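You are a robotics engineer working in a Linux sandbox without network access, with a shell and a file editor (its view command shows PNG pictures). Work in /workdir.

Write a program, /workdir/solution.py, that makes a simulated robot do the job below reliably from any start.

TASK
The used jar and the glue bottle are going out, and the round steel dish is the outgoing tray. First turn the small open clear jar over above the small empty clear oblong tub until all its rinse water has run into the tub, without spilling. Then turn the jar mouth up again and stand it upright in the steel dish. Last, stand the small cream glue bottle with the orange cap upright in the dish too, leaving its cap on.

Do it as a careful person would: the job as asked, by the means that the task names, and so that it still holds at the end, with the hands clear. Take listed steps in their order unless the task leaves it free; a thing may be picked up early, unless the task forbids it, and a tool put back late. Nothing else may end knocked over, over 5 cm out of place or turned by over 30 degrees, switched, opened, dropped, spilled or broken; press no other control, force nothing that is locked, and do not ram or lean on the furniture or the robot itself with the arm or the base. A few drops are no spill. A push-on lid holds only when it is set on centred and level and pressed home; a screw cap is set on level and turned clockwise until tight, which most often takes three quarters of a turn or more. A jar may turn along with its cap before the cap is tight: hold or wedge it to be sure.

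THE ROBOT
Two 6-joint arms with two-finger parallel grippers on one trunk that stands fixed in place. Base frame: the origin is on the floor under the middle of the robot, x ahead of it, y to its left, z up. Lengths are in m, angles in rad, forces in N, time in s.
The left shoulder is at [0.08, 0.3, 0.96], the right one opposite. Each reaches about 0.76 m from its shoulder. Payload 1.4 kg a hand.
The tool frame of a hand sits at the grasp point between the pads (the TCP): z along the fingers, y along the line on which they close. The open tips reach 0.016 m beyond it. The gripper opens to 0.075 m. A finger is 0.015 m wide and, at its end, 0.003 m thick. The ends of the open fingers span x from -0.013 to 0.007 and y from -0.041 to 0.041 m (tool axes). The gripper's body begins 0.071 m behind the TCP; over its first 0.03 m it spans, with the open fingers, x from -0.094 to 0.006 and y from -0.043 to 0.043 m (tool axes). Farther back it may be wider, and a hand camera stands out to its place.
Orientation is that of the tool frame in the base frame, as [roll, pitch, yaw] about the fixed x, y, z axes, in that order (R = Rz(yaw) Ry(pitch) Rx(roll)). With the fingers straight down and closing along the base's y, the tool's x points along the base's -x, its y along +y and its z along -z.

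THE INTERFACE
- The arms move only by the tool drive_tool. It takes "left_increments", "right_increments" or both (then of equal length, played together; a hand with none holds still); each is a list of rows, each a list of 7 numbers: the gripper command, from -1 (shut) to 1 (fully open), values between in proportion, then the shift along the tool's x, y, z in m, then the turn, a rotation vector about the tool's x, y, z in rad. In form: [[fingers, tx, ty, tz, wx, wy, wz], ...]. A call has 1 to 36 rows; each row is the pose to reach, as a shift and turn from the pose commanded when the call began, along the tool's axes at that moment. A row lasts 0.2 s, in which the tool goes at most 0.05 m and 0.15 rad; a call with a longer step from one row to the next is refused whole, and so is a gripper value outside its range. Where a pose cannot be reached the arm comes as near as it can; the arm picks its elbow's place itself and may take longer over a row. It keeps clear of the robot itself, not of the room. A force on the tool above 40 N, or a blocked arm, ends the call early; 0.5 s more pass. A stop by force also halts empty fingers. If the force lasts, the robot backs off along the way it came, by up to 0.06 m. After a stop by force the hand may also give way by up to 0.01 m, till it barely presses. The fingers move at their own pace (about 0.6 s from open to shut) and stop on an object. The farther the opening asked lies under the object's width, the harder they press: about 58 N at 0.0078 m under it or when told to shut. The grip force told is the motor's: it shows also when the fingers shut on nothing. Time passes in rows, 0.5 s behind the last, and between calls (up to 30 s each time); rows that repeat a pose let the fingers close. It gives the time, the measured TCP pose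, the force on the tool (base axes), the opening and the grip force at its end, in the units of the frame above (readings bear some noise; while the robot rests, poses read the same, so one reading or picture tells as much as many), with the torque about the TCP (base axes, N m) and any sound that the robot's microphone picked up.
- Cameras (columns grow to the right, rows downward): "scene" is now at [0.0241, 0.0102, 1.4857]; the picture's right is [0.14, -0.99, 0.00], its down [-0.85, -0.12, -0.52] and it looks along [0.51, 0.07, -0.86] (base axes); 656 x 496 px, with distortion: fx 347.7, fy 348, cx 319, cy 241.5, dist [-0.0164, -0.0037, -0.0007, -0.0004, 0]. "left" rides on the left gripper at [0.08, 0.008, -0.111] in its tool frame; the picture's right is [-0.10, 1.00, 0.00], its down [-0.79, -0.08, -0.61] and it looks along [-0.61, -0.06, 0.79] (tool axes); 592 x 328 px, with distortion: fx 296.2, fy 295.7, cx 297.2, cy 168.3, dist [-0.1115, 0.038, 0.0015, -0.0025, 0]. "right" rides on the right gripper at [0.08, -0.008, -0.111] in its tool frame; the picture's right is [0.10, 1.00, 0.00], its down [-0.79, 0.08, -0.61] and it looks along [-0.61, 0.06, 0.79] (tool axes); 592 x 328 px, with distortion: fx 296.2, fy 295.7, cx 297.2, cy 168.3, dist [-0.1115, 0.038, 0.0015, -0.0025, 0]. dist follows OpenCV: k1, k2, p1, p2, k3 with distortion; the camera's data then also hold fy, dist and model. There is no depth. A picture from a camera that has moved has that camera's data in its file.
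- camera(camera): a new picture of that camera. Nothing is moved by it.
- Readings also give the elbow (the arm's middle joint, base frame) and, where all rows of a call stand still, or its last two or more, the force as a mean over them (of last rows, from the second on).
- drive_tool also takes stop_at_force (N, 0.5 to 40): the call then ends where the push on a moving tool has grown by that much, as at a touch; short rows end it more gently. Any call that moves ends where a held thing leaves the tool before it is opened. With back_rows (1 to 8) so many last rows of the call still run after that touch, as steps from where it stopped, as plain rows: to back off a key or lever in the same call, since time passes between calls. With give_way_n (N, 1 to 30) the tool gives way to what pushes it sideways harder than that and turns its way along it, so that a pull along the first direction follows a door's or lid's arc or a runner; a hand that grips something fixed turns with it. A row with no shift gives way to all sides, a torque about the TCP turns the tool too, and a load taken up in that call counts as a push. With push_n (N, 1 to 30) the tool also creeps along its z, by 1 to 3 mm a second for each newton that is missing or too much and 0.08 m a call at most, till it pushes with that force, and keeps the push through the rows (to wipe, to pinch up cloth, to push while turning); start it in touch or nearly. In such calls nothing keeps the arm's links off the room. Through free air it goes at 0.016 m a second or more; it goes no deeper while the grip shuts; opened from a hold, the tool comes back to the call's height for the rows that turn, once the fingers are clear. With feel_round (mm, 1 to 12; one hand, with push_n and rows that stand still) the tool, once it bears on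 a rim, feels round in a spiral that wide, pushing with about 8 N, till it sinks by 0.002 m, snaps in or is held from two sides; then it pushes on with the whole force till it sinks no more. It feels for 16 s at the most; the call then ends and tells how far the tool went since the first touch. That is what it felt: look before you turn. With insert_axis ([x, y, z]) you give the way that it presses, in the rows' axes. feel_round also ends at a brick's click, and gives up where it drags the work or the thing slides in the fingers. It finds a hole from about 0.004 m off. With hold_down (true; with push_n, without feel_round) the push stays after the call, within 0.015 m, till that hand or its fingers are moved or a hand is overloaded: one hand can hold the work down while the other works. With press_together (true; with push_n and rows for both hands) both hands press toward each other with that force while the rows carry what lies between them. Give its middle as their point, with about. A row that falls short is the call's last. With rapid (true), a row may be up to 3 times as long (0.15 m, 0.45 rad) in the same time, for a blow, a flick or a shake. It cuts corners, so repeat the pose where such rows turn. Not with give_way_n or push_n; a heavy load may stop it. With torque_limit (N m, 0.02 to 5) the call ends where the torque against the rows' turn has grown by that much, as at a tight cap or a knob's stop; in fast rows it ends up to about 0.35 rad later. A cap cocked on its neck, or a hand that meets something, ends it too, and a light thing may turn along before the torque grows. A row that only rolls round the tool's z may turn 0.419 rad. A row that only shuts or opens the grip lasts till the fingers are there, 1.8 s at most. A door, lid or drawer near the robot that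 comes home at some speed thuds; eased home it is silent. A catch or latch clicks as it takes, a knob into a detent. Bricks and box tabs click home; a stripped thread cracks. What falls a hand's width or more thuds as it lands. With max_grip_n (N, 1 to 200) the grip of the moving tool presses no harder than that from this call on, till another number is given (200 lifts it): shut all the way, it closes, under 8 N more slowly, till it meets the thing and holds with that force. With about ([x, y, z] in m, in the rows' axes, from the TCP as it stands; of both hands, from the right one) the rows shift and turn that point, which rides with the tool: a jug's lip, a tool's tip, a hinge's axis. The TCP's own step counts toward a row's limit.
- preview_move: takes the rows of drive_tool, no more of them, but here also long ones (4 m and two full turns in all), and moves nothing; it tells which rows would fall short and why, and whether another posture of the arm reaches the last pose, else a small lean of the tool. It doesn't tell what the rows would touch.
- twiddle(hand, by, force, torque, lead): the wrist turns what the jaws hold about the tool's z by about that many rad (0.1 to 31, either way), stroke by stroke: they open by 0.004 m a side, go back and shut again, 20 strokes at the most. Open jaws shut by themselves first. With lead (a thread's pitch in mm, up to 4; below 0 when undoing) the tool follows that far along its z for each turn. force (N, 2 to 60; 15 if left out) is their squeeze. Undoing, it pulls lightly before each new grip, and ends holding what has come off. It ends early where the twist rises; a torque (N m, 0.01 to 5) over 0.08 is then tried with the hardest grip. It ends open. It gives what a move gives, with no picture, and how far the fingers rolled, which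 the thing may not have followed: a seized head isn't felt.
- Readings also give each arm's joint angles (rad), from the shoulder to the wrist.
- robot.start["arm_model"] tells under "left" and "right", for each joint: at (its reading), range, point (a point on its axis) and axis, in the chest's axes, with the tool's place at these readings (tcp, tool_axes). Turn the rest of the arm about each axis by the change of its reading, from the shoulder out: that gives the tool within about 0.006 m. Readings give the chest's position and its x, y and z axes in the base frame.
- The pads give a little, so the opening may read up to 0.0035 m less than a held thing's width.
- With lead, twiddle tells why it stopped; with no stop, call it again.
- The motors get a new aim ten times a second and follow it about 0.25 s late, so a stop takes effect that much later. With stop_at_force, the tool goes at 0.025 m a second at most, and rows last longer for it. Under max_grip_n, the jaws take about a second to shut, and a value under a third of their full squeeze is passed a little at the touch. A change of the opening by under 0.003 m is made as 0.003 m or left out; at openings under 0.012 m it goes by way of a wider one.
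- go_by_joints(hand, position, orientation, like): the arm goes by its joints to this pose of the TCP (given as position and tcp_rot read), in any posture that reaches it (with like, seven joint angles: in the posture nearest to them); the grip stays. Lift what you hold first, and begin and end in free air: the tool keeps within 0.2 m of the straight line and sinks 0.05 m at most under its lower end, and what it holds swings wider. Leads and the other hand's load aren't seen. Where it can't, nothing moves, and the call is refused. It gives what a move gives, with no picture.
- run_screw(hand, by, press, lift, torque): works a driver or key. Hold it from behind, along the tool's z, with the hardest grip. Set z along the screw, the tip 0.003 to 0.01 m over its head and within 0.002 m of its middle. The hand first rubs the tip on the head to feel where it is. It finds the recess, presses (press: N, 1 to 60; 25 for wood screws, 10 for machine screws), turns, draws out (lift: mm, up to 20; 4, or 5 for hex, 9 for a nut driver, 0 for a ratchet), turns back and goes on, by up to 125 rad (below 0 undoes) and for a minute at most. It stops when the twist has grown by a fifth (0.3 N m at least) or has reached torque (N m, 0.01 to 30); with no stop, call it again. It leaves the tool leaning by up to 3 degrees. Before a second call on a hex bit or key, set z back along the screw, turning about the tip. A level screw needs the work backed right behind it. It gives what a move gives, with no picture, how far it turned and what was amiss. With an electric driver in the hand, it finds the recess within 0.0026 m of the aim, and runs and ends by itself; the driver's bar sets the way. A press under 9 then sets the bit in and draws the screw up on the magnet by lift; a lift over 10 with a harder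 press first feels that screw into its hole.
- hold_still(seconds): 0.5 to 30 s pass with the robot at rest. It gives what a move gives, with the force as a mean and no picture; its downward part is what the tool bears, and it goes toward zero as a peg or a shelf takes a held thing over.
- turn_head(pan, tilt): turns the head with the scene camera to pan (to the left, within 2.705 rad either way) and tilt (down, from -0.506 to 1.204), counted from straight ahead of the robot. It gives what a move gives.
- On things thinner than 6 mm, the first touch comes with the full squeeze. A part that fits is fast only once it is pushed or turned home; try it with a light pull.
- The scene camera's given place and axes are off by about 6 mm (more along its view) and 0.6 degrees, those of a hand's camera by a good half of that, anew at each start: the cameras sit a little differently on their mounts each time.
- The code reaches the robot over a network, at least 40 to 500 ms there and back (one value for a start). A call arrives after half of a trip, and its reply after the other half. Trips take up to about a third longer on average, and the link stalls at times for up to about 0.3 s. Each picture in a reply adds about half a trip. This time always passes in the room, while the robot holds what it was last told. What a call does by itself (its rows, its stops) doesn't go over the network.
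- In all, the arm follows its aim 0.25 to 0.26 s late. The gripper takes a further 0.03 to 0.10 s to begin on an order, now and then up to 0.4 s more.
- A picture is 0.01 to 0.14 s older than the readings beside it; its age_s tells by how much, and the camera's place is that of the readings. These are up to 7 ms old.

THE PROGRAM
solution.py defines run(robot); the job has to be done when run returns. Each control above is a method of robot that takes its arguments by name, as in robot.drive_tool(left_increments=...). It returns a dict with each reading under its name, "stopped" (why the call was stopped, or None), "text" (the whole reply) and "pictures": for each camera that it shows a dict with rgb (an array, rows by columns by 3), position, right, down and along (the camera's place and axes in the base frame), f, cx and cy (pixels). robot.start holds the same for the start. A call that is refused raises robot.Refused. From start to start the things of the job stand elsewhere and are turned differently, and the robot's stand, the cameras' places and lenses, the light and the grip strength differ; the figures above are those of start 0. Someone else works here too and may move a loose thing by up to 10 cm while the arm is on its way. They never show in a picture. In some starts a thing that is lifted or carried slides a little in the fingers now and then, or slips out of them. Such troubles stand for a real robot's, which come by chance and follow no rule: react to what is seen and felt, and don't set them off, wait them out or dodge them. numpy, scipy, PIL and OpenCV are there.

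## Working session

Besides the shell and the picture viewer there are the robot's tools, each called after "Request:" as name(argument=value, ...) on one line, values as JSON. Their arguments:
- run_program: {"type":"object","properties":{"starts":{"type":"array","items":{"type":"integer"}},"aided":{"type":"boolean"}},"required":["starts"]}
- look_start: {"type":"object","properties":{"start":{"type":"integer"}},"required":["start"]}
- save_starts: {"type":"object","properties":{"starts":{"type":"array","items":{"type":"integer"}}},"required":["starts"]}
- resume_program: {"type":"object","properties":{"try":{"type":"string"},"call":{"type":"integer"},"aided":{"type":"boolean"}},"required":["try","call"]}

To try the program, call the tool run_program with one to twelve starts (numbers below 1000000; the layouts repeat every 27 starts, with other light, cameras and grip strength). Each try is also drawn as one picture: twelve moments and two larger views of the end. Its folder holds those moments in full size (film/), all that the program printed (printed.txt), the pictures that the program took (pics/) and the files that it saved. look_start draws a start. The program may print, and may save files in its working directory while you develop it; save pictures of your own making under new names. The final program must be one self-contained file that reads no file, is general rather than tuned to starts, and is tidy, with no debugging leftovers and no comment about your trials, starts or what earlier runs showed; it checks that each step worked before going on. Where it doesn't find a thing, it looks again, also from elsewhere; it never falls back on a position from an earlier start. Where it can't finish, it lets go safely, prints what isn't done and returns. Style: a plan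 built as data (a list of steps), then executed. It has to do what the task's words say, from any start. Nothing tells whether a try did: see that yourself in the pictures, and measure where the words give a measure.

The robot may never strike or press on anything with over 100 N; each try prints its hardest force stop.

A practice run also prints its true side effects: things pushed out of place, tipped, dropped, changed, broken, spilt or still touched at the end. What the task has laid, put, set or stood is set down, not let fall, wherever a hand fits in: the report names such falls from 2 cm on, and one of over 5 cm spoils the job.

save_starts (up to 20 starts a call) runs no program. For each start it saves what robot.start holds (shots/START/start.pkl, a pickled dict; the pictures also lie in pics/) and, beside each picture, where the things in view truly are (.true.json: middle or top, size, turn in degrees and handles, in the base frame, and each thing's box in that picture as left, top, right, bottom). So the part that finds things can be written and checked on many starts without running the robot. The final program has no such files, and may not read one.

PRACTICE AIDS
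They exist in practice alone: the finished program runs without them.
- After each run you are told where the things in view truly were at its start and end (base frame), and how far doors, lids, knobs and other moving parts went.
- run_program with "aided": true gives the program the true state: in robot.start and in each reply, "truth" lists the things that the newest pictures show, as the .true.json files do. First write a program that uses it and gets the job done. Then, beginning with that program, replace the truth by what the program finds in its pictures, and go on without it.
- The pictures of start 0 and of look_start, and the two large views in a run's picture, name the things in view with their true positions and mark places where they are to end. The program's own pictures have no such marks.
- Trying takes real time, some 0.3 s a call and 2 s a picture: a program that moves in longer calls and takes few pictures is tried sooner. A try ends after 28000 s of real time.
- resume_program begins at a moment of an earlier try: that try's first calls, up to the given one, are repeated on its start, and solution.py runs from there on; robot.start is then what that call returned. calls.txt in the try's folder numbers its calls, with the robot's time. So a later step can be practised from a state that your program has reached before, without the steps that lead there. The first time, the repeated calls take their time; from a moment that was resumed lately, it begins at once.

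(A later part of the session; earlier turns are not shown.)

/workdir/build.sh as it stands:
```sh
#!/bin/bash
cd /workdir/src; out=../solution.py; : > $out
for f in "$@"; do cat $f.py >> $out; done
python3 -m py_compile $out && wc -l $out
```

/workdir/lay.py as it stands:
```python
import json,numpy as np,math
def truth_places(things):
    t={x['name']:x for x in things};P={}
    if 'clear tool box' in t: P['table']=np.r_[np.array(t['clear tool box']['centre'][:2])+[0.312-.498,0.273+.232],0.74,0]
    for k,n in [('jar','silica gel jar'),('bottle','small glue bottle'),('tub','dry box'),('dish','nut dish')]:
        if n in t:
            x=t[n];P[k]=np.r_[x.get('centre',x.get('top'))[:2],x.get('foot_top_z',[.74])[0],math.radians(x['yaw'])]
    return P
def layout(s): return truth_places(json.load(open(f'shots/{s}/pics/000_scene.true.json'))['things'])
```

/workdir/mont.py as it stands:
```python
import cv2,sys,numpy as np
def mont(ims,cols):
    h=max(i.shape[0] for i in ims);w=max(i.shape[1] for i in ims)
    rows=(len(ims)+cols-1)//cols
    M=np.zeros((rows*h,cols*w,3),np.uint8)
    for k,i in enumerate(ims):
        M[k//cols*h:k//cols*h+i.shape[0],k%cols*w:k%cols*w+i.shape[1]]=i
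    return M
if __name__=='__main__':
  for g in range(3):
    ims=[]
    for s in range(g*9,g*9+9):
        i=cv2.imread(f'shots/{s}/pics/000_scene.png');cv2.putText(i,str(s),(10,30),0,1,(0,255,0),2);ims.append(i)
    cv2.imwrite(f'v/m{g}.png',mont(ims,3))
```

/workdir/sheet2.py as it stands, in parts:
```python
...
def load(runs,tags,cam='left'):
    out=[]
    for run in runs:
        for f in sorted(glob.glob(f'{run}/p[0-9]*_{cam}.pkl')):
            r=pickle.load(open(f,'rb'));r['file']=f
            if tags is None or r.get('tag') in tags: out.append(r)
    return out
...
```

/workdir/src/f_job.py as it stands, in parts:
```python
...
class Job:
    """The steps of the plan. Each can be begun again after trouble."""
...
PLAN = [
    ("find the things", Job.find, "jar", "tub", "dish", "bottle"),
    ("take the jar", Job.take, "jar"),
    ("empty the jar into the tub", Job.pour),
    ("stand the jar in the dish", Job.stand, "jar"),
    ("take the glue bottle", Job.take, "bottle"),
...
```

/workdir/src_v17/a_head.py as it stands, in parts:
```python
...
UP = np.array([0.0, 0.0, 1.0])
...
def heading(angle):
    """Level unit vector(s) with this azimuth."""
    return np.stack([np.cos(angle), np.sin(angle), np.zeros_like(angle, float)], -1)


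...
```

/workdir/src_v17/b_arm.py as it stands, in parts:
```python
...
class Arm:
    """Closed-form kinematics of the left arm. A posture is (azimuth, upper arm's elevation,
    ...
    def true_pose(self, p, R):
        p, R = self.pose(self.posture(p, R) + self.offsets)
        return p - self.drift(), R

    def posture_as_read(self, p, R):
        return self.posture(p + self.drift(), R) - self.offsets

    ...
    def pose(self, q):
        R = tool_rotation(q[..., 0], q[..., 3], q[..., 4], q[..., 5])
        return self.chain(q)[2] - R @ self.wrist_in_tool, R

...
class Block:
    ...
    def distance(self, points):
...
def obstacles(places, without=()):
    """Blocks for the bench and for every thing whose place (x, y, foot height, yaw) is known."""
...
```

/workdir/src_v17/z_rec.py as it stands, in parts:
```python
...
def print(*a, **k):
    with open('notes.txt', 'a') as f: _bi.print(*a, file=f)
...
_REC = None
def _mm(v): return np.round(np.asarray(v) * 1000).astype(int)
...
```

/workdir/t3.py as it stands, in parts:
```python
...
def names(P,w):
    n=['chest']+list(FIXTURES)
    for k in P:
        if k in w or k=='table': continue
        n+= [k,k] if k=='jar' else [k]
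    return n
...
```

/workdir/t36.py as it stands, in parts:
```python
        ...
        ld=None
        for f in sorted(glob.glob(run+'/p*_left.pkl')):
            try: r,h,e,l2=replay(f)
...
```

View /workdir/v/a.png

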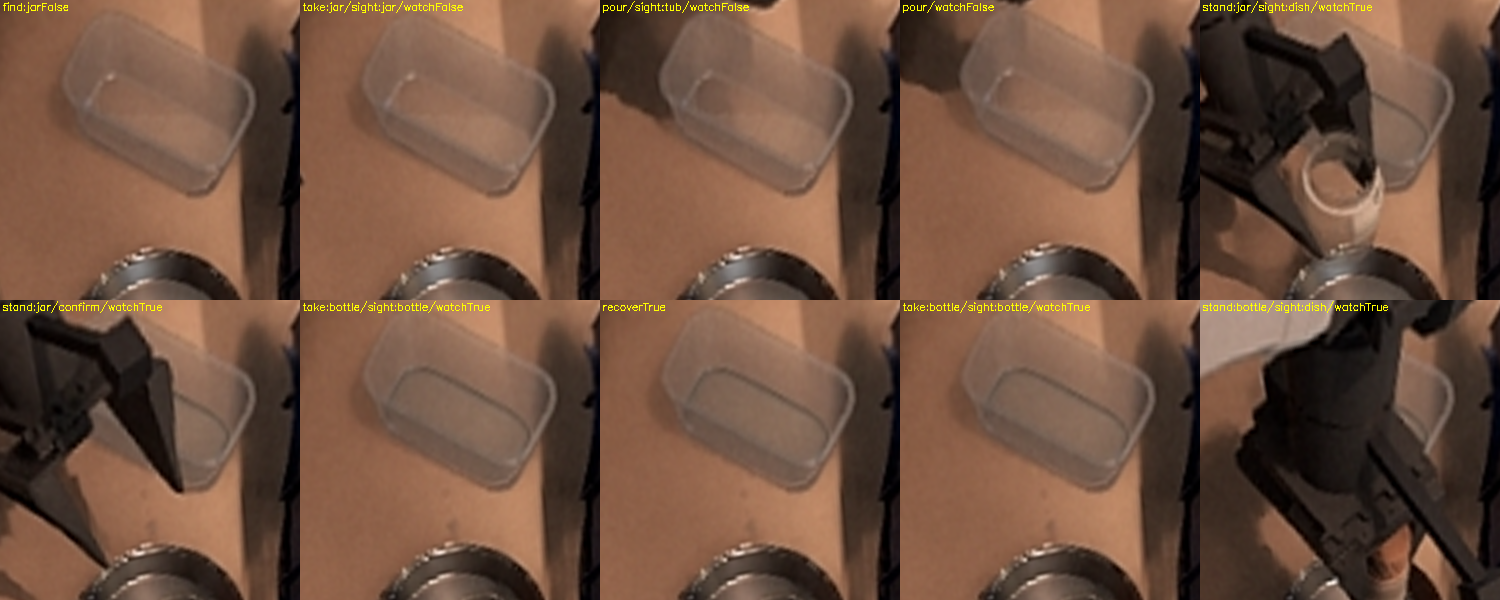

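```bash
cd /workdir && cat runs/026_start142/notes.txt | sed -n 1,32p | cut -c1-190; cat > t42.py <<'EOF'
from dv import *
np.set_printoptions(precision=3,suppress=True)
run='runs/'+sys.argv[1]
log,st=pickle.load(open(run+'/log.pkl','rb'))
for cc,nn,k,r in log:
    if int(sys.argv[2])<=cc<=int(sys.argv[3]):
        t={t['name']:t for t in r.get('truth',[])}.get('silica gel jar')
        rows=np.array(k.get('left_increments',[[0]*7]))
        R=Rotation.from_euler('xyz',r['left_tcp_rot']).as_matrix();ax=R@(.5,0,-.866)
        print(cc,nn,len(rows),'t',r['time'],'p',r['left_position'],'ax',ax,'tilt',round(math.degrees(math.acos(ax[2]))), t and (t['centre'],t['tilt']), 'maxstep',np.abs(np.diff(rows[:,1:4],axis=0)).max(initial=0).round(4), np.degrees(np.linalg.norm(np.diff(rows[:,4:],axis=0),axis=1).max(initial=0)).round(1))
EOF
python3 t42.py 026_start142 15 40
```

```text
    2 p001 survey [0.84 0.47 0.38 0.54 0.53] {'dish': [-9, 2], 'jar': [-3, -5], 'bottle': [-3, -4], 'tub': [-8, -8]}
  grasp jar 120 az 80
    5 p002 survey [0.46 0.6  0.53] {'dish': [-9, 2], 'jar': [-3, -5], 'bottle': [-4, -4], 'tub': [-7, -8]}
    6 p003 take:jar/sight:jar                           jar sc 0.33 d [0 0 0] rel [  -2   31 -136] true-app [2 2] lag [-2 -2 -1] off [1.7 1.  0.7] sh [1 2]
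    9 p004 take:jar/come_down:jar                       jar sc 0.39 d [ 0  2 -1] rel [   2    5 -133] true-app [2 0] lag [0 2 3] 
   12 p005 take:jar/come_down:jar                       jar sc 0.38 d [-1  0  0] rel [  2   2 -78] true-app [3 1] lag [-1  1 -4] 
   14 p006 take:jar/come_down:jar                       jar sc 0.33 d [0 0 1] rel [  0   2 -32] true-app [2 0] lag [-2  0 -3] 
   17 p007    load sc 0.35 grip [-2  0 31] pitch 120 side 0 wet True 0.40 w 0.0624
   19 p008 survey [0.44 0.58 0.42] {'dish': [-8, 6], 'bottle': [-3, -1], 'tub': [-7, -5]}
   20 p009    load sc 0.39 grip [-2  0 29] pitch 120 side 0 wet True 0.40 w 0.0612
   20 p009 pour/sight:tub                               tub sc 0.36 d [4 0 0] rel [ -18   23 -193] true-app [0 6] lag [ 5 -5  5] off [ 2.1  1.1 -0.2] sh [4 2]
   22 p010 survey [0.45 0.55 0.43] {'dish': [-5, 3], 'bottle': [1, -3], 'tub': [-3, -6]}
   23 p011    load sc 0.38 grip [-2  0 29] pitch 120 side 0 wet True 0.40 w 0.0612
   23 p011 pour                                         tub sc 0.32 d [-1 -2  0] rel [ -51  -14 -157] true-app [1 8] lag [ 3  0 -1] 
   30 p012    load sc 0.48 grip [ 0  0 29] pitch 125 side 0 wet False 0.04 w 0.0608
   32 p013 survey [0.41 0.56] {'dish': [-6, 3], 'bottle': [1, -2], 'tub': [-4, -6]}
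   33 p014    load sc 0.43 grip [ 0  0 29] pitch 125 side 0 wet False 0.04 w 0.0608
   33 p014 stand:jar/sight:dish                         dish sc 0.46 d [ 0 -5  4] rel [ -47  -24 -137] true-app [5 3] lag [-2 -3  1] off [ 2.1  0.9 -0.2] sh [4 0]
   36 p015    load sc 0.41 grip [ 0  0 30] pitch 124 side 0 wet False 0.04 w 0.0608
   40 p016    load sc 0.40 grip [ 0  0 30] pitch 124 side 0 wet False 0.04 w 0.0608
   43 p017    load sc 0.39 grip [ 0  0 30] pitch 124 side 0 wet False 0.04 w 0.0608
   43 p017 stand:jar/come_down:dish                     dish sc 0.29 d [-1  0 -3] rel [ 14  15 -61] true-app [6 3] lag [-2  1 -3] 
  release at 2 lag [-1  2 -3]
   54 p018 survey [0.42 0.59] {'dish': [-4, 4], 'bottle': [1, -3], 'tub': [-4, -8]}
   55 p019 stand:jar/confirm                            dish sc 0.51 d [ 1 -2  4] rel [ -27  -30 -169] true-app [3 1] lag [ 1  2 -4] off [ 2.   0.7 -0. ] sh [ 5 -1]
   55 p019 stand:jar/confirm                            jar sc 0.26 d [-1  1  1] rel [ -43  -44 -154] true-app [4 0] lag [ 1  2 -4] 
  grasp bottle 90 az 60
   58 p020 survey [0.45 0.54] {'dish': [-4, 2], 'bottle': [2, -5], 'tub': [-4, -9]}
   59 p021 take:bottle/sight:bottle                     bottle sc 0.46 d [-2  5 -3] rel [   0   11 -165] true-app [ 1 -1] lag [1 2 0] off [ 2.1  0.8 -0.1] sh [4 0]
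   61 p022 take:bottle/come_down:bottle                 bottle sc 0.49 d [ 0 -1  2] rel [   1    2 -160] true-app [1 0] lag [1 2 0] 
   64 p023 take:bottle/come_down:bottle                 bottle sc 0.39 d [ 2  3 -7] rel [   4    5 -113] true-app [-1 -3] lag [-2  1 -2] 
   66 p024 take:bottle/come_down:bottle                 bottle sc 0.30 d [-4 -5 10] rel [ -1  -1 -53] true-app [2 2] lag [ 0  2 -2] 
15 drive_tool 2 t 21.4 p [0.3756, 0.1665, 0.7713] ax [-0.034 -0.018  0.999] tilt 2 ([0.38, 0.171, 0.784], 0) maxstep 0.0 0.0
16 drive_tool 11 t 24.3 p [0.3707, 0.1671, 0.8923] ax [-0.008 -0.021  1.   ] tilt 1 ([0.376, 0.171, 0.904], 1) maxstep 0.0114 0.0
18 drive_tool 12 t 27.8 p [0.5621, -0.0346, 0.9402] ax [-0.655 -0.171  0.736] tilt 43 ([0.559, -0.024, 0.939], 40) maxstep 0.0257 4.6
21 drive_tool 5 t 34.5 p [0.5942, 0.001, 0.9064] ax [-0.665 -0.182  0.725] tilt 44 ([0.589, 0.008, 0.905], 41) maxstep 0.0139 0.3
24 drive_tool 36 t 43.8 p [0.6108, -0.0135, 0.9059] ax [-0.961  0.045  0.273] tilt 74 ([0.607, -0.002, 0.9], 72) maxstep 0.0007 1.2
25 drive_tool 36 t 51.6 p [0.6015, -0.03, 0.9301] ax [-0.913  0.297 -0.281] tilt 106 ([0.599, -0.018, 0.916], 104) maxstep 0.0017 1.2
26 drive_tool 36 t 59.5 p [0.5643, -0.0249, 1.0313] ax [-0.545  0.325 -0.773] tilt 141 ([0.568, -0.018, 1.007], 144) maxstep 0.0057 1.3
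27 drive_tool 17 t 63.6 p [0.5617, -0.0232, 1.0389] ax [-0.526  0.313 -0.791] tilt 142 ([0.566, -0.017, 1.015], 146) maxstep 0.0027 0.6
28 drive_tool 22 t 68.7 p [0.5957, -0.0007, 0.9004] ax [-0.673 -0.168  0.72 ] tilt 44 ([0.589, 0.003, 0.9], 44) maxstep 0.0283 6.9
29 drive_tool 12 t 71.8 p [0.3763, 0.1669, 0.8931] ax [-0.025 -0.038  0.999] tilt 3 ([0.379, 0.168, 0.908], 8) maxstep 0.0205 4.2
31 drive_tool 8 t 75.4 p [0.3817, 0.0078, 0.8794] ax [0.004 0.043 0.999] tilt 2 ([0.389, 0.015, 0.893], 3) maxstep 0.0192 5.4
34 drive_tool 9 t 79.5 p [0.3191, -0.0321, 0.8799] ax [0.032 0.05  0.998] tilt 3 ([0.328, -0.025, 0.892], 2) maxstep 0.0081 0.2
35 drive_tool 3 t 80.8 p [0.3186, -0.0323, 0.8847] ax [0.017 0.065 0.998] tilt 4 ([0.327, -0.025, 0.896], 2) maxstep 0.0025 0.6
37 drive_tool 6 t 83.0 p [0.3201, -0.0344, 0.8489] ax [-0.002  0.078  0.997] tilt 4 ([0.328, -0.026, 0.861], 3) maxstep 0.0078 0.1
38 drive_tool 4 t 84.5 p [0.3169, -0.0309, 0.8342] ax [0.027 0.057 0.998] tilt 4 ([0.325, -0.024, 0.847], 2) maxstep 0.0031 0.5
39 drive_tool 3 t 85.8 p [0.3177, -0.0316, 0.8342] ax [0.026 0.058 0.998] tilt 4 ([0.326, -0.025, 0.847], 2) maxstep 0.0013 0.3
```

```bash
cd /workdir && cat dv.py | head -40; cat > t43.py <<'EOF'
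"""during the pour: command minus reading, and true jar height against the one reckoned from the command"""
from dv import *
np.set_printoptions(precision=0,suppress=True)
for run in sum([sorted(glob.glob('runs/'+g)) for g in sys.argv[1].split(',')],[]):
    log,st=pickle.load(open(run+'/log.pkl','rb'))
    recs=[pickle.load(open(f,'rb')) for f in sorted(glob.glob(run+'/p*_left.pkl'))]
    pre=[r for r in recs if r['tag']=='pour' and not r['state']['emptied']]
    if not pre: continue
    r0=pre[0]
    for r in pre:
        if r['call']-r0['call']<6: r0=r
    arm=Arm(st);arm.offsets=r0['state']['offsets']
    p0,R0=arm.pose(arm.posture_as_read(*r0['state']['aim']))
    name,foot,axis=r0['state']['load'][:3]
    o=run[5:].replace('start','').ljust(9);prev=None
    tub=r0['state']['places']['tub'];o+=f" reach {np.linalg.norm(tub[:2]-arm.base[:2]):.2f}"
    n=0
    for cc,nn,k,r in log:
        if cc>r0['call'] and nn=='drive_tool':
            row=np.array(k['left_increments'][-1]);p0,R0=p0+R0@row[1:4],R0@Rotation.from_rotvec(row[4:]).as_matrix()
            p,R=arm.true_pose(p0,R0);mid=p+R@(foot+.044*axis)
            t={t['name']:t for t in r.get('truth',[])}.get('silica gel jar')
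            fresh=t and t['centre']!=prev; prev=t and t['centre']
            o+=f" | {math.degrees(math.acos((R@axis)[2])):3.0f}° lag {(p0[2]-r['left_position'][2])*1000:3.0f} true {(mid[2]-t['centre'][2])*1000 if fresh else 0:3.0f}"
            n+=1
            if n==4:break
    print(o)
EOF
python3 t43.py '025_*,026_*'
```

```text
"""offline replay helpers"""
exec(''.join(open(f'/workdir/src/{f}.py').read() for f in ['a_head','b_arm','c_see','c_shapes','d_hand','c_eyes','e_plan']))
import pickle,sys,glob,functools,time,types
from mont import mont
from lay import truth_places
np.set_printoptions(precision=3,suppress=True,linewidth=220)
cv2.setNumThreads(1)
class Fake:
    def __init__(s,start): s.start=start;s.pic=None
    def camera(s,camera): return {'pictures':s.pic}
@functools.cache
def rig(run):
    st=pickle.load(open(run+'/log.pkl','rb'))[1]
    if 'pictures' not in st:
        import json
        st['pictures']={'left':{**json.load(open(run+'/pics/000_left.json')),'rgb':cv2.imread(run+'/pics/000_left.png')[...,::-1].copy()}}
    f=Fake(st);h=Hand(f);return f,h,Eyes(f,h)
def replay(file):
    r=pickle.load(open(file,'rb'));f,h,e=rig(file.rsplit('/',1)[0]);f.pic=r['pictures'];h.read(r['read']);r['file']=file
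    ld=r['state']['load'];ld=ld and Load(*ld);h.arm.offsets=r['state'].get('offsets',np.zeros(6));e.head_shift=r['state'].get('shift',np.zeros(3))
    return r,h,e,ld
def draw(pic,v,items,box,sc,label):
    x0,y0,x1,y1=box;im=pic['rgb'][...,::-1].copy();im[np.isnan(v.cues[...,0])]//=3
    im=cv2.resize(cv2.convertScaleAbs(im[y0:y1,x0:x1],alpha=1.3),None,fx=sc,fy=sc,interpolation=cv2.INTER_CUBIC if sc>1 else cv2.INTER_AREA)
    for shape,foot,R,col in items:
        eye=((v.p-foot)@R)[None]
        for e in shape.edges:
            p,n,w=e.seen_from(eye);p=p.reshape(-1,3)[w[0]>0]
            for u in (v.project(foot+p@R.T)-(x0,y0)+.5)*sc-.5:
                if np.abs(u).max()<1e4: cv2.circle(im,tuple(np.round(u).astype(int).tolist()),1,col,-1)
    cv2.putText(im,label,(4,12),0,.4,(0,255,255),1);return im
025_123   reach 0.62 |  80° lag  12 true  14 | 113° lag  16 true  18 | 142° lag  -3 true  -3 | 142° lag  -3 true  -2
025_124   reach 0.57 |  81° lag   5 true   8 | 114° lag  14 true  15 | 142° lag  -0 true   0 | 142° lag   0 true   0
025_125   reach 0.66 |  95° lag  20 true  24 | 123° lag  15 true  18 | 142° lag  -6 true  -6 | 142° lag  -6 true   0
025_126   reach 0.64 |  88° lag   9 true  12 | 118° lag  17 true  17 | 142° lag  -3 true  -5 | 142° lag  -3 true   0
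025_127   reach 0.59 |  80° lag   7 true   6 | 113° lag  15 true  17 | 142° lag  -3 true   2 | 142° lag  -2 true   2
025_128   reach 0.63 |  88° lag  13 true  23 | 119° lag  17 true  24 | 142° lag  -3 true   1 | 142° lag  -3 true   0
025_129   reach 0.61 |  95° lag  18 true  14 | 123° lag  16 true   9 | 142° lag  -2 true  -4 | 142° lag  -2 true  -4
025_131   reach 0.62 |  80° lag  11 true  12 | 112° lag  16 true  15 | 142° lag  -4 true  -6 | 142° lag  -4 true   0
025_132   reach 0.61 |  80° lag  13 true  17 | 112° lag  16 true  19 | 142° lag   2 true   3 | 142° lag   3 true   4
025_133   reach 0.63 |  87° lag  15 true  16 | 118° lag  16 true  17 | 142° lag  -4 true  -3 | 142° lag  -3 true   0
025_134   reach 0.59 |  94° lag   7 true  15 | 122° lag  15 true  22 | 142° lag  14 true  20 | 142° lag  14 true   0
026_135   reach 0.70 |  95° lag   5 true  11 | 123° lag  18 true  23 | 142° lag  -5 true  -2 | 142° lag  -5 true   0
026_138   reach 0.65 |  89° lag  -2 true   4 | 119° lag  17 true  23 | 142° lag  -4 true  -0 | 142° lag  -4 true   0
026_141   reach 0.67 |  88° lag   2 true   3 | 119° lag  16 true  18 | 142° lag  -5 true  -4 | 142° lag  -4 true  -3
026_142   reach 0.57 |  73° lag  -1 true   2 | 106° lag  15 true  16 | 140° lag  13 true  16 | 142° lag  13 true  15
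026_144   reach 0.59 |  73° lag  -2 true   6 | 106° lag  14 true  21 | 140° lag  10 true  13 | 142° lag   8 true  12
026_145   reach 0.56 |  73° lag  -1 true   2 | 106° lag  14 true  18 | 140° lag  12 true  14 | 142° lag  10 true  14
026_148   reach 0.69 |  89° lag   1 true   0 | 119° lag  19 true  16 | 142° lag  -3 true  -7 | 142° lag  -3 true   0
026_157   reach 0.69 |  91° lag   4 true   4 | 120° lag  18 true  16 | 142° lag  -5 true  -9 | 142° lag  -5 true  -8
```

```bash
cd /workdir && cat > src/y_mov.py <<'EOF'


# practice only: make the program believe that things stand elsewhere
_rng = np.random.default_rng(int(_tm.time() * 1000) % 100000)
_todo = {}
def _fake(job, name):
    for _ in range(200):
        d = np.r_[heading(_rng.uniform(0, 6.28)) * _rng.uniform(0.02, 0.10), 0]
        p = (job.places[name] + d)[:3]
        r = {'jar': .04, 'bottle': .03, 'dish': .08, 'tub': .07}[name]
        others = [b for b in obstacles(job.places, without=[name])[2:]]
        rel = p - job.places['table'][:3]
        if min(b.distance(p + 0.01 * UP) for b in others) > r + 0.01 and r < rel[0] < 0.38 and -0.36 < rel[1] < -r: return d
    return np.zeros(4)
_find0, _sight0 = Job.find, Job.sight
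def _find(self, *names):
    _find0(self, *names)
    if len(names) == 4:
        _todo.update({n: _rng.choice(['early', 'late']) for n in names}); return
    n = names[0]
    if _todo.get(n) == 'early' and 'confirm' not in _REC.stack:
        del _todo[n]; d = _fake(self, n); self.places[n] = self.places[n] + d; print('   * FAKE early', n, _mm(d))
def _sight(self, n, p, R):
    seen = _sight0(self, n, p, R)
    if _todo.get(n) == 'late':
        del _todo[n]; d = _fake(self, n); self.places[n] = self.places[n] + d; print('   * FAKE late', n, _mm(d)); seen = seen + d
    return seen
Job.find, Job.sight = _find, _sight
PLAN[0] = (PLAN[0][0], Job.find, *PLAN[0][2:])
EOF
./build.sh a_head b_arm c_see c_shapes d_hand c_eyes e_plan f_job z_rec y_mov
```

```text
1390 ../solution.py
```

Request:
run_program(starts=[163,164,166,167,170], aided=true)

```text
start 163: the program ran to its end; ended at 229 s after 122 calls; force stops 0; side effects: none; picture: runs/027_start163/film.png
truly, at the start (base frame, m): silica gel jar middle [0.483, 0.181, 0.784], turned 65.0 degrees; dry box middle [0.622, 0.012, 0.77], turned -7.0 degrees; nut dish top [0.433, 0.0, 0.754], turned -179.0 degrees; small glue bottle middle [0.378, 0.168, 0.795], turned -96.0 degrees; glue bottle cap middle [0.378, 0.168, 0.842], turned -96.0 degrees; grey note card middle [0.435, -0.235, 0.84], its own corners [[0.369, -0.211, 0.746], [0.493, -0.198, 0.744], [0.5, -0.253, 0.936], [0.376, -0.265, 0.938]], 31% lying open; duct tape roll middle [0.45, -0.278, 0.824], turned 0.0 degrees; parts leaflet middle [0.493, -0.203, 0.849], its own corners [[0.361, -0.185, 0.744], [0.561, -0.293, 0.744], [0.565, -0.294, 0.954], [0.361, -0.175, 0.954]], 5% lying open; bubble mailer middle [0.493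, -0.158, 0.894], its own corners [[0.394, -0.165, 0.744], [0.592, -0.165, 0.744], [0.592, -0.165, 1.044], [0.394, -0.165, 1.044]], 3% lying open; clear tool box middle [0.498, -0.232, 0.805], turned -90.0 degrees; rear blue lid flap middle [0.494, -0.125, 0.83], turned to 258.0 degrees (shut 0.0, open 258.0); near blue lid flap middle [0.502, -0.363, 0.841], turned to 222.0 degrees (shut 0.0, open 222.0); white gauge strip middle [0.468, -0.397, 0.741], its own corners [[0.432, -0.425, 0.74], [0.513, -0.389, 0.74], [0.504, -0.369, 0.74], [0.423, -0.405, 0.74]], 100% lying open; steel parts dish middle [0.433, 0.0, 0.761], turned -179.0 degrees; fuse case middle [0.605, -0.244, 0.774], turned -90.0 degrees; nozzle pack middle [0.678, 0.178, 0.749], turned -8.0 degrees
truly, at the end (base frame, m): silica gel jar middle [0.42, -0.023, 0.798], turned 51.0 degrees; dry box middle [0.622, 0.012, 0.77], turned -7.0 degrees; nut dish top [0.433, 0.0, 0.754], turned -179.0 degrees; small glue bottle middle [0.452, 0.034, 0.809], turned 92.0 degrees; grey note card middle [0.435, -0.235, 0.84], its own corners [[0.369, -0.211, 0.746], [0.493, -0.198, 0.744], [0.5, -0.253, 0.936], [0.376, -0.265, 0.938]], 31% lying open; duct tape roll middle [0.45, -0.278, 0.824], turned 0.0 degrees; parts leaflet middle [0.493, -0.203, 0.849], its own corners [[0.361, -0.185, 0.744], [0.561, -0.293, 0.744], [0.565, -0.294, 0.954], [0.361, -0.175, 0.954]], 6% lying open; bubble mailer middle [0.493, -0.158, 0.894], its own corners [[0.394, -0.165, 0.744], [0.592, -0.165, 0.744], [0.592, -0.165, 1.044], [0.394, -0.165, 1.044]], 3% lying open; clear tool box middle [0.498, -0.232, 0.805], turned -90.0 degrees; rear blue lid flap middle [0.494, -0.125, 0.83], turned to 258.0 degrees (shut 0.0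, open 258.0); near blue lid flap middle [0.502, -0.363, 0.841], turned to 222.0 degrees (shut 0.0, open 222.0); white gauge strip middle [0.468, -0.397, 0.741], its own corners [[0.432, -0.425, 0.74], [0.513, -0.389, 0.74], [0.504, -0.369, 0.74], [0.423, -0.405, 0.74]], 100% lying open; glue bottle cap middle [0.452, 0.034, 0.856], turned 92.0 degrees; steel parts dish middle [0.433, 0.0, 0.761], turned -179.0 degrees; nozzle pack middle [0.678, 0.178, 0.749], turned -8.0 degrees; big laptop escape key middle [0.554, -0.499, 0.76], slid to -0.0 (shut 0.0, open 0.002)
truly, parts that move: rear blue lid flap turns from 0 (shut) to 258 (open) degrees: 258 at the start, 258 to 258 on the way, 258 at the end; near blue lid flap turns from 0 (shut) to 222 (open) degrees: 222 at the start, 222 to 222 on the way, 222 at the end; small printer start button slides from 0 (shut) to 2 (open) mm: -0 at the start, -0 to -0 on the way, -0 at the end; small printer arm slides from 6 (shut) to -130 (open) mm: -0 at the start, -0 to -0 on the way, -0 at the end; small printer head slides from -90 (shut) to 20 (open) mm: 0 at the start, 0 to 0 on the way, 0 at the end; big laptop escape key slides from 0 (shut) to 2 (open) mm: -0 at the start, -0 to -0 on the way, -0 at the end; big laptop s key slides from 0 (shut) to 2 (open) mm: -0 at the start, -0 to -0 on the way, -0 at the end

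start 164: the program ran to its end; ended at 225 s after 133 calls; force stops 0; side effects: none; picture: runs/027_start164/film.png
truly, at the start (base frame, m): silica gel jar middle [0.563, 0.148, 0.784], turned -140.0 degrees; dry box middle [0.615, -0.045, 0.77], turned -110.0 degrees; nut dish top [0.402, -0.019, 0.754], turned 6.0 degrees; small glue bottle middle [0.423, 0.116, 0.795], turned 47.0 degrees; grey note card middle [0.434, -0.287, 0.841], its own corners [[0.368, -0.265, 0.746], [0.492, -0.253, 0.744], [0.499, -0.303, 0.938], [0.374, -0.314, 0.939]], 29% lying open; duct tape roll middle [0.45, -0.328, 0.824], turned 0.0 degrees; glue bottle cap middle [0.423, 0.116, 0.842], turned 47.0 degrees; parts leaflet middle [0.493, -0.253, 0.849], its own corners [[0.361, -0.235, 0.744], [0.561, -0.343, 0.744], [0.564, -0.344, 0.954], [0.361, -0.225, 0.954]], 5% lying open; bubble mailer middle [0.493, -0.208, 0.894], its own corners [[0.394, -0.215, 0.744], [0.592, -0.215, 0.744], [0.592, -0.215, 1.044], [0.394, -0.215, 1.044]], 3% lying open; clear tool box middle [0.498, -0.282, 0.805], turned -90.0 degrees; near blue lid flap middle [0.502, -0.413, 0.841], turned to 222.0 degrees (shut 0.0, open 222.0); rear blue lid flap middle [0.494, -0.175, 0.83], turned to 258.0 degrees (shut 0.0, open 258.0); white gauge strip middle [0.468, -0.447, 0.741], its own corners [[0.432, -0.475, 0.74], [0.513, -0.439, 0.74], [0.504, -0.419, 0.74], [0.423, -0.455, 0.74]], 100% lying open; steel parts dish middle [0.402, -0.019, 0.761], turned 6.0 degrees; nozzle pack middle [0.678, 0.128, 0.749], turned -8.0 degrees; big laptop escape key middle [0.554, -0.549, 0.76], slid to -0.0 (shut 0.0, open 0.002)
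truly, at the end (base frame, m): silica gel jar middle [0.421, -0.012, 0.798], turned -23.0 degrees; dry box middle [0.615, -0.045, 0.77], turned -110.0 degrees; nut dish top [0.402, -0.019, 0.754], turned 6.0 degrees; small glue bottle middle [0.364, -0.019, 0.809], turned 172.0 degrees; grey note card middle [0.434, -0.287, 0.841], its own corners [[0.368, -0.265, 0.746], [0.492, -0.253, 0.744], [0.499, -0.303, 0.938], [0.374, -0.314, 0.939]], 29% lying open; duct tape roll middle [0.45, -0.328, 0.824], turned 0.0 degrees; parts leaflet middle [0.493, -0.253, 0.849], its own corners [[0.361, -0.235, 0.744], [0.561, -0.343, 0.744], [0.564, -0.344, 0.954], [0.361, -0.225, 0.954]], 5% lying open; bubble mailer middle [0.493, -0.208, 0.894], its own corners [[0.394, -0.215, 0.744], [0.592, -0.215, 0.744], [0.592, -0.215, 1.044], [0.394, -0.215, 1.044]], 3% lying open; clear tool box middle [0.498, -0.282, 0.805], turned -90.0 degrees; near blue lid flap middle [0.502, -0.413, 0.841], turned to 222.0 degrees (shut 0.0, open 222.0); rear blue lid flap middle [0.494, -0.175, 0.83], turned to 258.0 degrees (shut 0.0, open 258.0); white gauge strip middle [0.468, -0.447, 0.741], its own corners [[0.432, -0.475, 0.74], [0.513, -0.439, 0.74], [0.504, -0.419, 0.74], [0.423, -0.455, 0.74]], 100% lying open; glue bottle cap middle [0.364, -0.019, 0.856], turned 172.0 degrees; steel parts dish middle [0.402, -0.019, 0.761], turned 6.0 degrees; big laptop escape key middle [0.554, -0.549, 0.76], slid to -0.0 (shut 0.0, open 0.002); big laptop s key middle [0.504, -0.6, 0.76], slid to -0.0 (shut 0.0, open 0.002)
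truly, parts that move: near blue lid flap turns from 0 (shut) to 222 (open) degrees: 222 at the start, 222 to 222 on the way, 222 at the end; rear blue lid flap turns from 0 (shut) to 258 (open) degrees: 258 at the start, 258 to 258 on the way, 258 at the end; big laptop escape key slides from 0 (shut) to 2 (open) mm: -0 at the start, -0 to -0 on the way, -0 at the end; big laptop s key slides from 0 (shut) to 2 (open) mm: -0 at the start, -0 to -0 on the way, -0 at the end; small printer start button slides from 0 (shut) to 2 (open) mm: -0 at the start, -0 to -0 on the way, -0 at the end; small printer arm slides from 6 (shut) to -130 (open) mm: -0 at the start, -0 to -0 on the way, -0 at the end; small printer head slides from -90 (shut) to 20 (open) mm: 0 at the start, 0 to 0 on the way, 0 at the end

start 166: the program ran to its end; ended at 229 s after 139 calls; force stops 0; side effects: none; picture: runs/027_start166/film.png
truly, at the start (base frame, m): silica gel jar middle [0.545, 0.175, 0.784], turned -104.0 degrees; dry box middle [0.613, -0.008, 0.77], turned 178.0 degrees; nut dish top [0.385, 0.044, 0.754], turned 112.0 degrees; small glue bottle middle [0.394, 0.251, 0.795], turned -86.0 degrees; glue bottle cap middle [0.394, 0.251, 0.842], turned -86.0 degrees; grey note card middle [0.434, -0.231, 0.839], its own corners [[0.368, -0.201, 0.746], [0.493, -0.191, 0.745], [0.5, -0.255, 0.934], [0.375, -0.265, 0.935]], 36% lying open; duct tape roll middle [0.45, -0.278, 0.824], turned 0.0 degrees; parts leaflet middle [0.493, -0.203, 0.849], its own corners [[0.361, -0.185, 0.744], [0.561, -0.293, 0.744], [0.565, -0.294, 0.954], [0.361, -0.175, 0.954]], 6% lying open; bubble mailer middle [0.493, -0.158, 0.894], its own corners [[0.394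, -0.165, 0.744], [0.592, -0.165, 0.744], [0.592, -0.165, 1.044], [0.394, -0.165, 1.044]], 3% lying open; clear tool box middle [0.498, -0.232, 0.805], turned -90.0 degrees; rear blue lid flap middle [0.494, -0.125, 0.83], turned to 258.0 degrees (shut 0.0, open 258.0); near blue lid flap middle [0.502, -0.363, 0.841], turned to 222.0 degrees (shut 0.0, open 222.0); white gauge strip middle [0.468, -0.397, 0.741], its own corners [[0.432, -0.425, 0.74], [0.513, -0.389, 0.74], [0.504, -0.369, 0.74], [0.423, -0.405, 0.74]], 100% lying open; steel parts dish middle [0.385, 0.044, 0.761], turned 112.0 degrees; fuse case middle [0.605, -0.244, 0.774], turned -90.0 degrees; nozzle pack middle [0.678, 0.178, 0.749], turned -8.0 degrees
truly, at the end (base frame, m): silica gel jar middle [0.372, 0.025, 0.798], turned -136.0 degrees; dry box middle [0.613, -0.008, 0.77], turned 178.0 degrees; nut dish top [0.385, 0.044, 0.754], turned 112.0 degrees; small glue bottle middle [0.411, 0.071, 0.809], turned 73.0 degrees; grey note card middle [0.433, -0.225, 0.836], its own corners [[0.367, -0.188, 0.746], [0.491, -0.179, 0.745], [0.499, -0.256, 0.929], [0.375, -0.265, 0.93]], 42% lying open; duct tape roll middle [0.45, -0.278, 0.824], turned 0.0 degrees; parts leaflet middle [0.493, -0.203, 0.849], its own corners [[0.362, -0.185, 0.744], [0.561, -0.293, 0.744], [0.564, -0.293, 0.954], [0.361, -0.173, 0.954]], 6% lying open; bubble mailer middle [0.493, -0.158, 0.894], its own corners [[0.394, -0.165, 0.744], [0.592, -0.165, 0.744], [0.592, -0.165, 1.044], [0.394, -0.165, 1.044]], 3% lying open; clear tool box middle [0.498, -0.232, 0.805], turned -90.0 degrees; rear blue lid flap middle [0.494, -0.125, 0.83], turned to 258.0 degrees (shut 0.0, open 258.0); near blue lid flap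 middle [0.502, -0.363, 0.841], turned to 222.0 degrees (shut 0.0, open 222.0); glue bottle cap middle [0.411, 0.071, 0.856], turned 73.0 degrees; white gauge strip middle [0.468, -0.397, 0.741], its own corners [[0.432, -0.425, 0.74], [0.513, -0.389, 0.74], [0.504, -0.369, 0.74], [0.423, -0.405, 0.74]], 100% lying open; steel parts dish middle [0.385, 0.044, 0.761], turned 112.0 degrees; nozzle pack middle [0.678, 0.178, 0.749], turned -8.0 degrees; big laptop escape key middle [0.554, -0.499, 0.76], slid to -0.0 (shut 0.0, open 0.002)
truly, parts that move: rear blue lid flap turns from 0 (shut) to 258 (open) degrees: 258 at the start, 258 to 258 on the way, 258 at the end; near blue lid flap turns from 0 (shut) to 222 (open) degrees: 222 at the start, 222 to 222 on the way, 222 at the end; big laptop escape key slides from 0 (shut) to 2 (open) mm: -0 at the start, -0 to -0 on the way, -0 at the end; small printer start button slides from 0 (shut) to 2 (open) mm: -0 at the start, -0 to -0 on the way, -0 at the end; small printer arm slides from 6 (shut) to -130 (open) mm: -0 at the start, -0 to -0 on the way, -0 at the end; small printer head slides from -90 (shut) to 20 (open) mm: 0 at the start, 0 to 0 on the way, 0 at the end; big laptop s key slides from 0 (shut) to 2 (open) mm: -0 at the start, -0 to -0 on the way, -0 at the end

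start 167: the program ran to its end; ended at 238 s after 137 calls; force stops 0; side effects: none; picture: runs/027_start167/film.png
truly, at the start (base frame, m): silica gel jar middle [0.436, 0.235, 0.784], turned -38.0 degrees; dry box middle [0.603, 0.055, 0.77], turned 143.0 degrees; nut dish top [0.396, 0.021, 0.754], turned 160.0 degrees; small glue bottle middle [0.359, 0.154, 0.795], turned 138.0 degrees; grey note card middle [0.433, -0.231, 0.839], its own corners [[0.367, -0.202, 0.746], [0.491, -0.19, 0.745], [0.499, -0.254, 0.934], [0.375, -0.266, 0.935]], 36% lying open; glue bottle cap middle [0.359, 0.154, 0.842], turned 138.0 degrees; duct tape roll middle [0.45, -0.278, 0.824], turned 0.0 degrees; parts leaflet middle [0.493, -0.203, 0.849], its own corners [[0.361, -0.185, 0.744], [0.561, -0.293, 0.744], [0.565, -0.294, 0.954], [0.361, -0.175, 0.954]], 6% lying open; bubble mailer middle [0.493, -0.158, 0.894], its own corners [[0.394, -0.165, 0.744], [0.592, -0.165, 0.744], [0.592, -0.165, 1.044], [0.394, -0.165, 1.044]], 3% lying open; clear tool box middle [0.498, -0.232, 0.805], turned -90.0 degrees; near blue lid flap middle [0.502, -0.363, 0.841], turned to 222.0 degrees (shut 0.0, open 222.0); rear blue lid flap middle [0.494, -0.125, 0.83], turned to 258.0 degrees (shut 0.0, open 258.0); white gauge strip middle [0.468, -0.397, 0.741], its own corners [[0.432, -0.425, 0.74], [0.513, -0.389, 0.74], [0.504, -0.369, 0.74], [0.423, -0.405, 0.74]], 100% lying open; steel parts dish middle [0.396, 0.021, 0.761], turned 160.0 degrees; nozzle pack middle [0.678, 0.178, 0.749], turned -8.0 degrees; big laptop escape key middle [0.554, -0.499, 0.76], slid to -0.0 (shut 0.0, open 0.002)
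truly, at the end (base frame, m): silica gel jar middle [0.417, 0.043, 0.798], turned 60.0 degrees; dry box middle [0.603, 0.055, 0.77], turned 143.0 degrees; nut dish top [0.396, 0.021, 0.754], turned 161.0 degrees; small glue bottle middle [0.374, -0.007, 0.809], turned -94.0 degrees; grey note card middle [0.432, -0.225, 0.836], its own corners [[0.365, -0.189, 0.746], [0.49, -0.179, 0.745], [0.499, -0.255, 0.929], [0.374, -0.266, 0.931]], 42% lying open; duct tape roll middle [0.45, -0.278, 0.824], turned 0.0 degrees; parts leaflet middle [0.493, -0.203, 0.849], its own corners [[0.362, -0.185, 0.744], [0.561, -0.293, 0.744], [0.564, -0.293, 0.954], [0.361, -0.173, 0.954]], 6% lying open; bubble mailer middle [0.493, -0.158, 0.894], its own corners [[0.394, -0.165, 0.744], [0.592, -0.165, 0.744], [0.592, -0.165, 1.044], [0.394, -0.165, 1.044]], 3% lying open; clear tool box middle [0.498, -0.232, 0.805], turned -90.0 degrees; near blue lid flap middle [0.502, -0.363, 0.841], turned to 222.0 degrees (shut 0.0, open 222.0); rear blue lid flap middle [0.494, -0.125, 0.83], turned to 258.0 degrees (shut 0.0, open 258.0); glue bottle cap middle [0.374, -0.007, 0.856], turned -94.0 degrees; white gauge strip middle [0.468, -0.397, 0.741], its own corners [[0.432, -0.425, 0.74], [0.513, -0.389, 0.74], [0.504, -0.369, 0.74], [0.423, -0.405, 0.74]], 100% lying open; steel parts dish middle [0.396, 0.021, 0.761], turned 161.0 degrees; nozzle pack middle [0.678, 0.178, 0.749], turned -8.0 degrees; big laptop escape key middle [0.554, -0.499, 0.76], slid to -0.0 (shut 0.0, open 0.002)
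truly, parts that move: near blue lid flap turns from 0 (shut) to 222 (open) degrees: 222 at the start, 222 to 222 on the way, 222 at the end; rear blue lid flap turns from 0 (shut) to 258 (open) degrees: 258 at the start, 258 to 258 on the way, 258 at the end; big laptop escape key slides from 0 (shut) to 2 (open) mm: -0 at the start, -0 to -0 on the way, -0 at the end; small printer start button slides from 0 (shut) to 2 (open) mm: -0 at the start, -0 to -0 on the way, -0 at the end; small printer arm slides from 6 (shut) to -130 (open) mm: -0 at the start, -0 to -0 on the way, -0 at the end; small printer head slides from -90 (shut) to 20 (open) mm: 0 at the start, 0 to 0 on the way, 0 at the end; big laptop s key slides from 0 (shut) to 2 (open) mm: -0 at the start, -0 to -0 on the way, -0 at the end

start 170: the program ran to its end; ended at 319 s after 161 calls; force stops 0; side effects: none; picture: runs/027_start170/film.png
truly, at the start (base frame, m): silica gel jar middle [0.488, 0.161, 0.784], turned -174.0 degrees; dry box middle [0.568, -0.068, 0.77], turned -112.0 degrees; nut dish top [0.365, -0.068, 0.754], turned 119.0 degrees; small glue bottle middle [0.429, 0.087, 0.795], turned -27.0 degrees; grey note card middle [0.383, -0.285, 0.84], its own corners [[0.317, -0.261, 0.746], [0.441, -0.249, 0.745], [0.448, -0.303, 0.937], [0.324, -0.315, 0.938]], 31% lying open; duct tape roll middle [0.4, -0.328, 0.824], turned 0.0 degrees; parts leaflet middle [0.443, -0.253, 0.849], its own corners [[0.311, -0.235, 0.744], [0.511, -0.343, 0.744], [0.515, -0.344, 0.954], [0.311, -0.225, 0.954]], 6% lying open; bubble mailer middle [0.443, -0.208, 0.894], its own corners [[0.344, -0.215, 0.744], [0.542, -0.215, 0.744], [0.542, -0.215, 1.044],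 [0.344, -0.215, 1.044]], 3% lying open; clear tool box middle [0.448, -0.282, 0.805], turned -90.0 degrees; near blue lid flap middle [0.452, -0.413, 0.841], turned to 222.0 degrees (shut 0.0, open 222.0); rear blue lid flap middle [0.444, -0.175, 0.83], turned to 258.0 degrees (shut 0.0, open 258.0); glue bottle cap middle [0.429, 0.087, 0.842], turned -27.0 degrees; white gauge strip middle [0.418, -0.447, 0.741], its own corners [[0.382, -0.475, 0.74], [0.463, -0.439, 0.74], [0.454, -0.419, 0.74], [0.373, -0.455, 0.74]], 100% lying open; steel parts dish middle [0.365, -0.068, 0.761], turned 119.0 degrees; nozzle pack middle [0.628, 0.128, 0.749], turned -8.0 degrees; big laptop escape key middle [0.504, -0.549, 0.76], slid to -0.0 (shut 0.0, open 0.002)
truly, at the end (base frame, m): silica gel jar middle [0.349, -0.086, 0.798], turned 150.0 degrees; dry box middle [0.568, -0.068, 0.77], turned -111.0 degrees; small glue bottle middle [0.39, -0.041, 0.809], turned 154.0 degrees; grey note card middle [0.383, -0.285, 0.84], its own corners [[0.317, -0.261, 0.746], [0.441, -0.249, 0.745], [0.448, -0.303, 0.937], [0.324, -0.315, 0.938]], 31% lying open; duct tape roll middle [0.4, -0.328, 0.824], turned 0.0 degrees; parts leaflet middle [0.443, -0.253, 0.849], its own corners [[0.311, -0.235, 0.744], [0.511, -0.343, 0.744], [0.515, -0.344, 0.954], [0.311, -0.225, 0.954]], 6% lying open; bubble mailer middle [0.443, -0.208, 0.894], its own corners [[0.344, -0.215, 0.744], [0.542, -0.215, 0.744], [0.542, -0.215, 1.044], [0.344, -0.215, 1.044]], 3% lying open; clear tool box middle [0.448, -0.282, 0.805], turned -90.0 degrees; near blue lid flap middle [0.452, -0.413, 0.841], turned to 222.0 degrees (shut 0.0, open 222.0); rear blue lid flap middle [0.444, -0.175, 0.83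], turned to 258.0 degrees (shut 0.0, open 258.0); white gauge strip middle [0.418, -0.447, 0.741], its own corners [[0.382, -0.475, 0.74], [0.463, -0.439, 0.74], [0.454, -0.419, 0.74], [0.373, -0.455, 0.74]], 100% lying open; steel parts dish middle [0.365, -0.068, 0.761], turned 119.0 degrees; glue bottle cap middle [0.39, -0.041, 0.856], turned 154.0 degrees; big laptop escape key middle [0.504, -0.549, 0.76], slid to -0.0 (shut 0.0, open 0.002); big laptop s key middle [0.454, -0.6, 0.76], slid to -0.0 (shut 0.0, open 0.002); nozzle pack middle [0.628, 0.128, 0.749], turned -8.0 degrees
truly, parts that move: near blue lid flap turns from 0 (shut) to 222 (open) degrees: 222 at the start, 222 to 222 on the way, 222 at the end; rear blue lid flap turns from 0 (shut) to 258 (open) degrees: 258 at the start, 258 to 258 on the way, 258 at the end; big laptop escape key slides from 0 (shut) to 2 (open) mm: -0 at the start, -0 to -0 on the way, -0 at the end; small printer start button slides from 0 (shut) to 2 (open) mm: -0 at the start, -0 to -0 on the way, -0 at the end; small printer arm slides from 6 (shut) to -130 (open) mm: -0 at the start, -0 to -0 on the way, -0 at the end; small printer head slides from -90 (shut) to 20 (open) mm: 0 at the start, 0 to 0 on the way, 0 at the end; big laptop s key slides from 0 (shut) to 2 (open) mm: -0 at the start, -0 to -0 on the way, -0 at the end; big laptop power button slides from 0 (shut) to 1 (open) mm: -0 at the start, -0 to -0 on the way, -0 at the end
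```

```bash
cd /workdir && for r in runs/027_*; do echo == $r; grep -E "FAKE|Trouble|Done|Not done|moved|stopped" $r/notes.txt | cut -c1-150; done; python3 t35.py '027_*'
```

```text
== runs/027_start163
   * FAKE early jar [ 54 -30   0   0]
   * FAKE late tub [43 10  0  0]
Trouble while trying to empty the jar into the tub: the tub is no longer where it was
   * FAKE late dish [ 7 34  0  0]
Trouble while trying to stand the jar in the dish: the dish is no longer where it was
   * moved jar [ 0.423 -0.025  0.798] -> [ 0.42  -0.023  0.798] tilt 0 call 78
   * FAKE late bottle [ 5 28  0  0]
Done: the jar is emptied and stands in the dish with the glue bottle.
== runs/027_start164
   * FAKE late jar [-60 -71   0   0]
Trouble while trying to take the jar: the jar is no longer where it was
   * FAKE early tub [-3 37  0  0]
Trouble while trying to empty the jar into the tub: the tub has been moved
   * FAKE early dish [23 11  0  0]
Trouble while trying to take the glue bottle: the dish has been moved
   * FAKE late bottle [-20   5   0   0]
Done: the jar is emptied and stands in the dish with the glue bottle.
== runs/027_start166
   * FAKE late jar [  3 -73   0   0]
Trouble while trying to take the jar: the jar is no longer where it was
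   * FAKE late tub [-52 -16   0   0]
Trouble while trying to empty the jar into the tub: the tub has been moved
   * FAKE early dish [48 -9  0  0]
Trouble while trying to stand the jar in the dish: the dish has been moved
   * FAKE early bottle [-34 -46   0   0]
Trouble while trying to take the glue bottle: the bottle is no longer where it was
Done: the jar is emptied and stands in the dish with the glue bottle.
== runs/027_start167
   * FAKE late jar [  3 -73   0   0]
Trouble while trying to take the jar: the jar is no longer where it was
   * stopped 25 stopped in row 9 (left hand): the held thing left the tool; the commanded pose is now the measured one
Trouble while trying to take the jar: stopped in row 9 (left hand): the held thing left the tool; the commanded pose is now the measured one
   * FAKE late tub [-52 -16   0   0]
Trouble while trying to empty the jar into the tub: the tub is no longer where it was
   * FAKE early dish [18 29  0  0]
   * FAKE early bottle [ 4 40  0  0]
Trouble while trying to take the glue bottle: the dish has been moved
Done: the jar is emptied and stands in the dish with the glue bottle.
== runs/027_start170
   * FAKE late jar [-51   8   0   0]
Trouble while trying to take the jar: the jar is no longer where it was
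   * FAKE late tub [ 5 42  0  0]
Trouble while trying to empty the jar into the tub: the tub is no longer where it was
   * FAKE late dish [22 38  0  0]
Trouble while trying to stand the jar in the dish: the dish is no longer where it was
   * FAKE late bottle [84 47  0  0]
Trouble while trying to take the glue bottle: the bottle is no longer where it was
Trouble while trying to take the glue bottle: the hand camera does not find the bottle
Done: the jar is emptied and stands in the dish with the glue bottle.
027_163   |  63° -17 acr -13 h  90 |  85° -18 acr  -2 h  80 | 113° -15 acr   4 h  95 | 138°  -9 acr   6 h 141
027_164   |  54°   9 acr  12 h 108 |  85° -16 acr -15 h  80 | 115° -15 acr -15 h  94 | 142° -12 acr -11 h 145
027_166   |  47°  54 acr  14 h  99 |  55°  -1 acr   2 h 110 |  85° -20 acr  -2 h  79 | 114° -17 acr   4 h  96 | 141° -14 acr   6 h 142
027_167   |  68°  -6 acr -10 h  85 | 101° -13 acr  -9 h  87 | 136° -11 acr  -5 h 183
027_170   |  51° -12 acr  15 h  91 |  79° -12 acr -11 h  81 | 110° -14 acr -14 h  88 | 141°  -9 acr  -9 h 149
```

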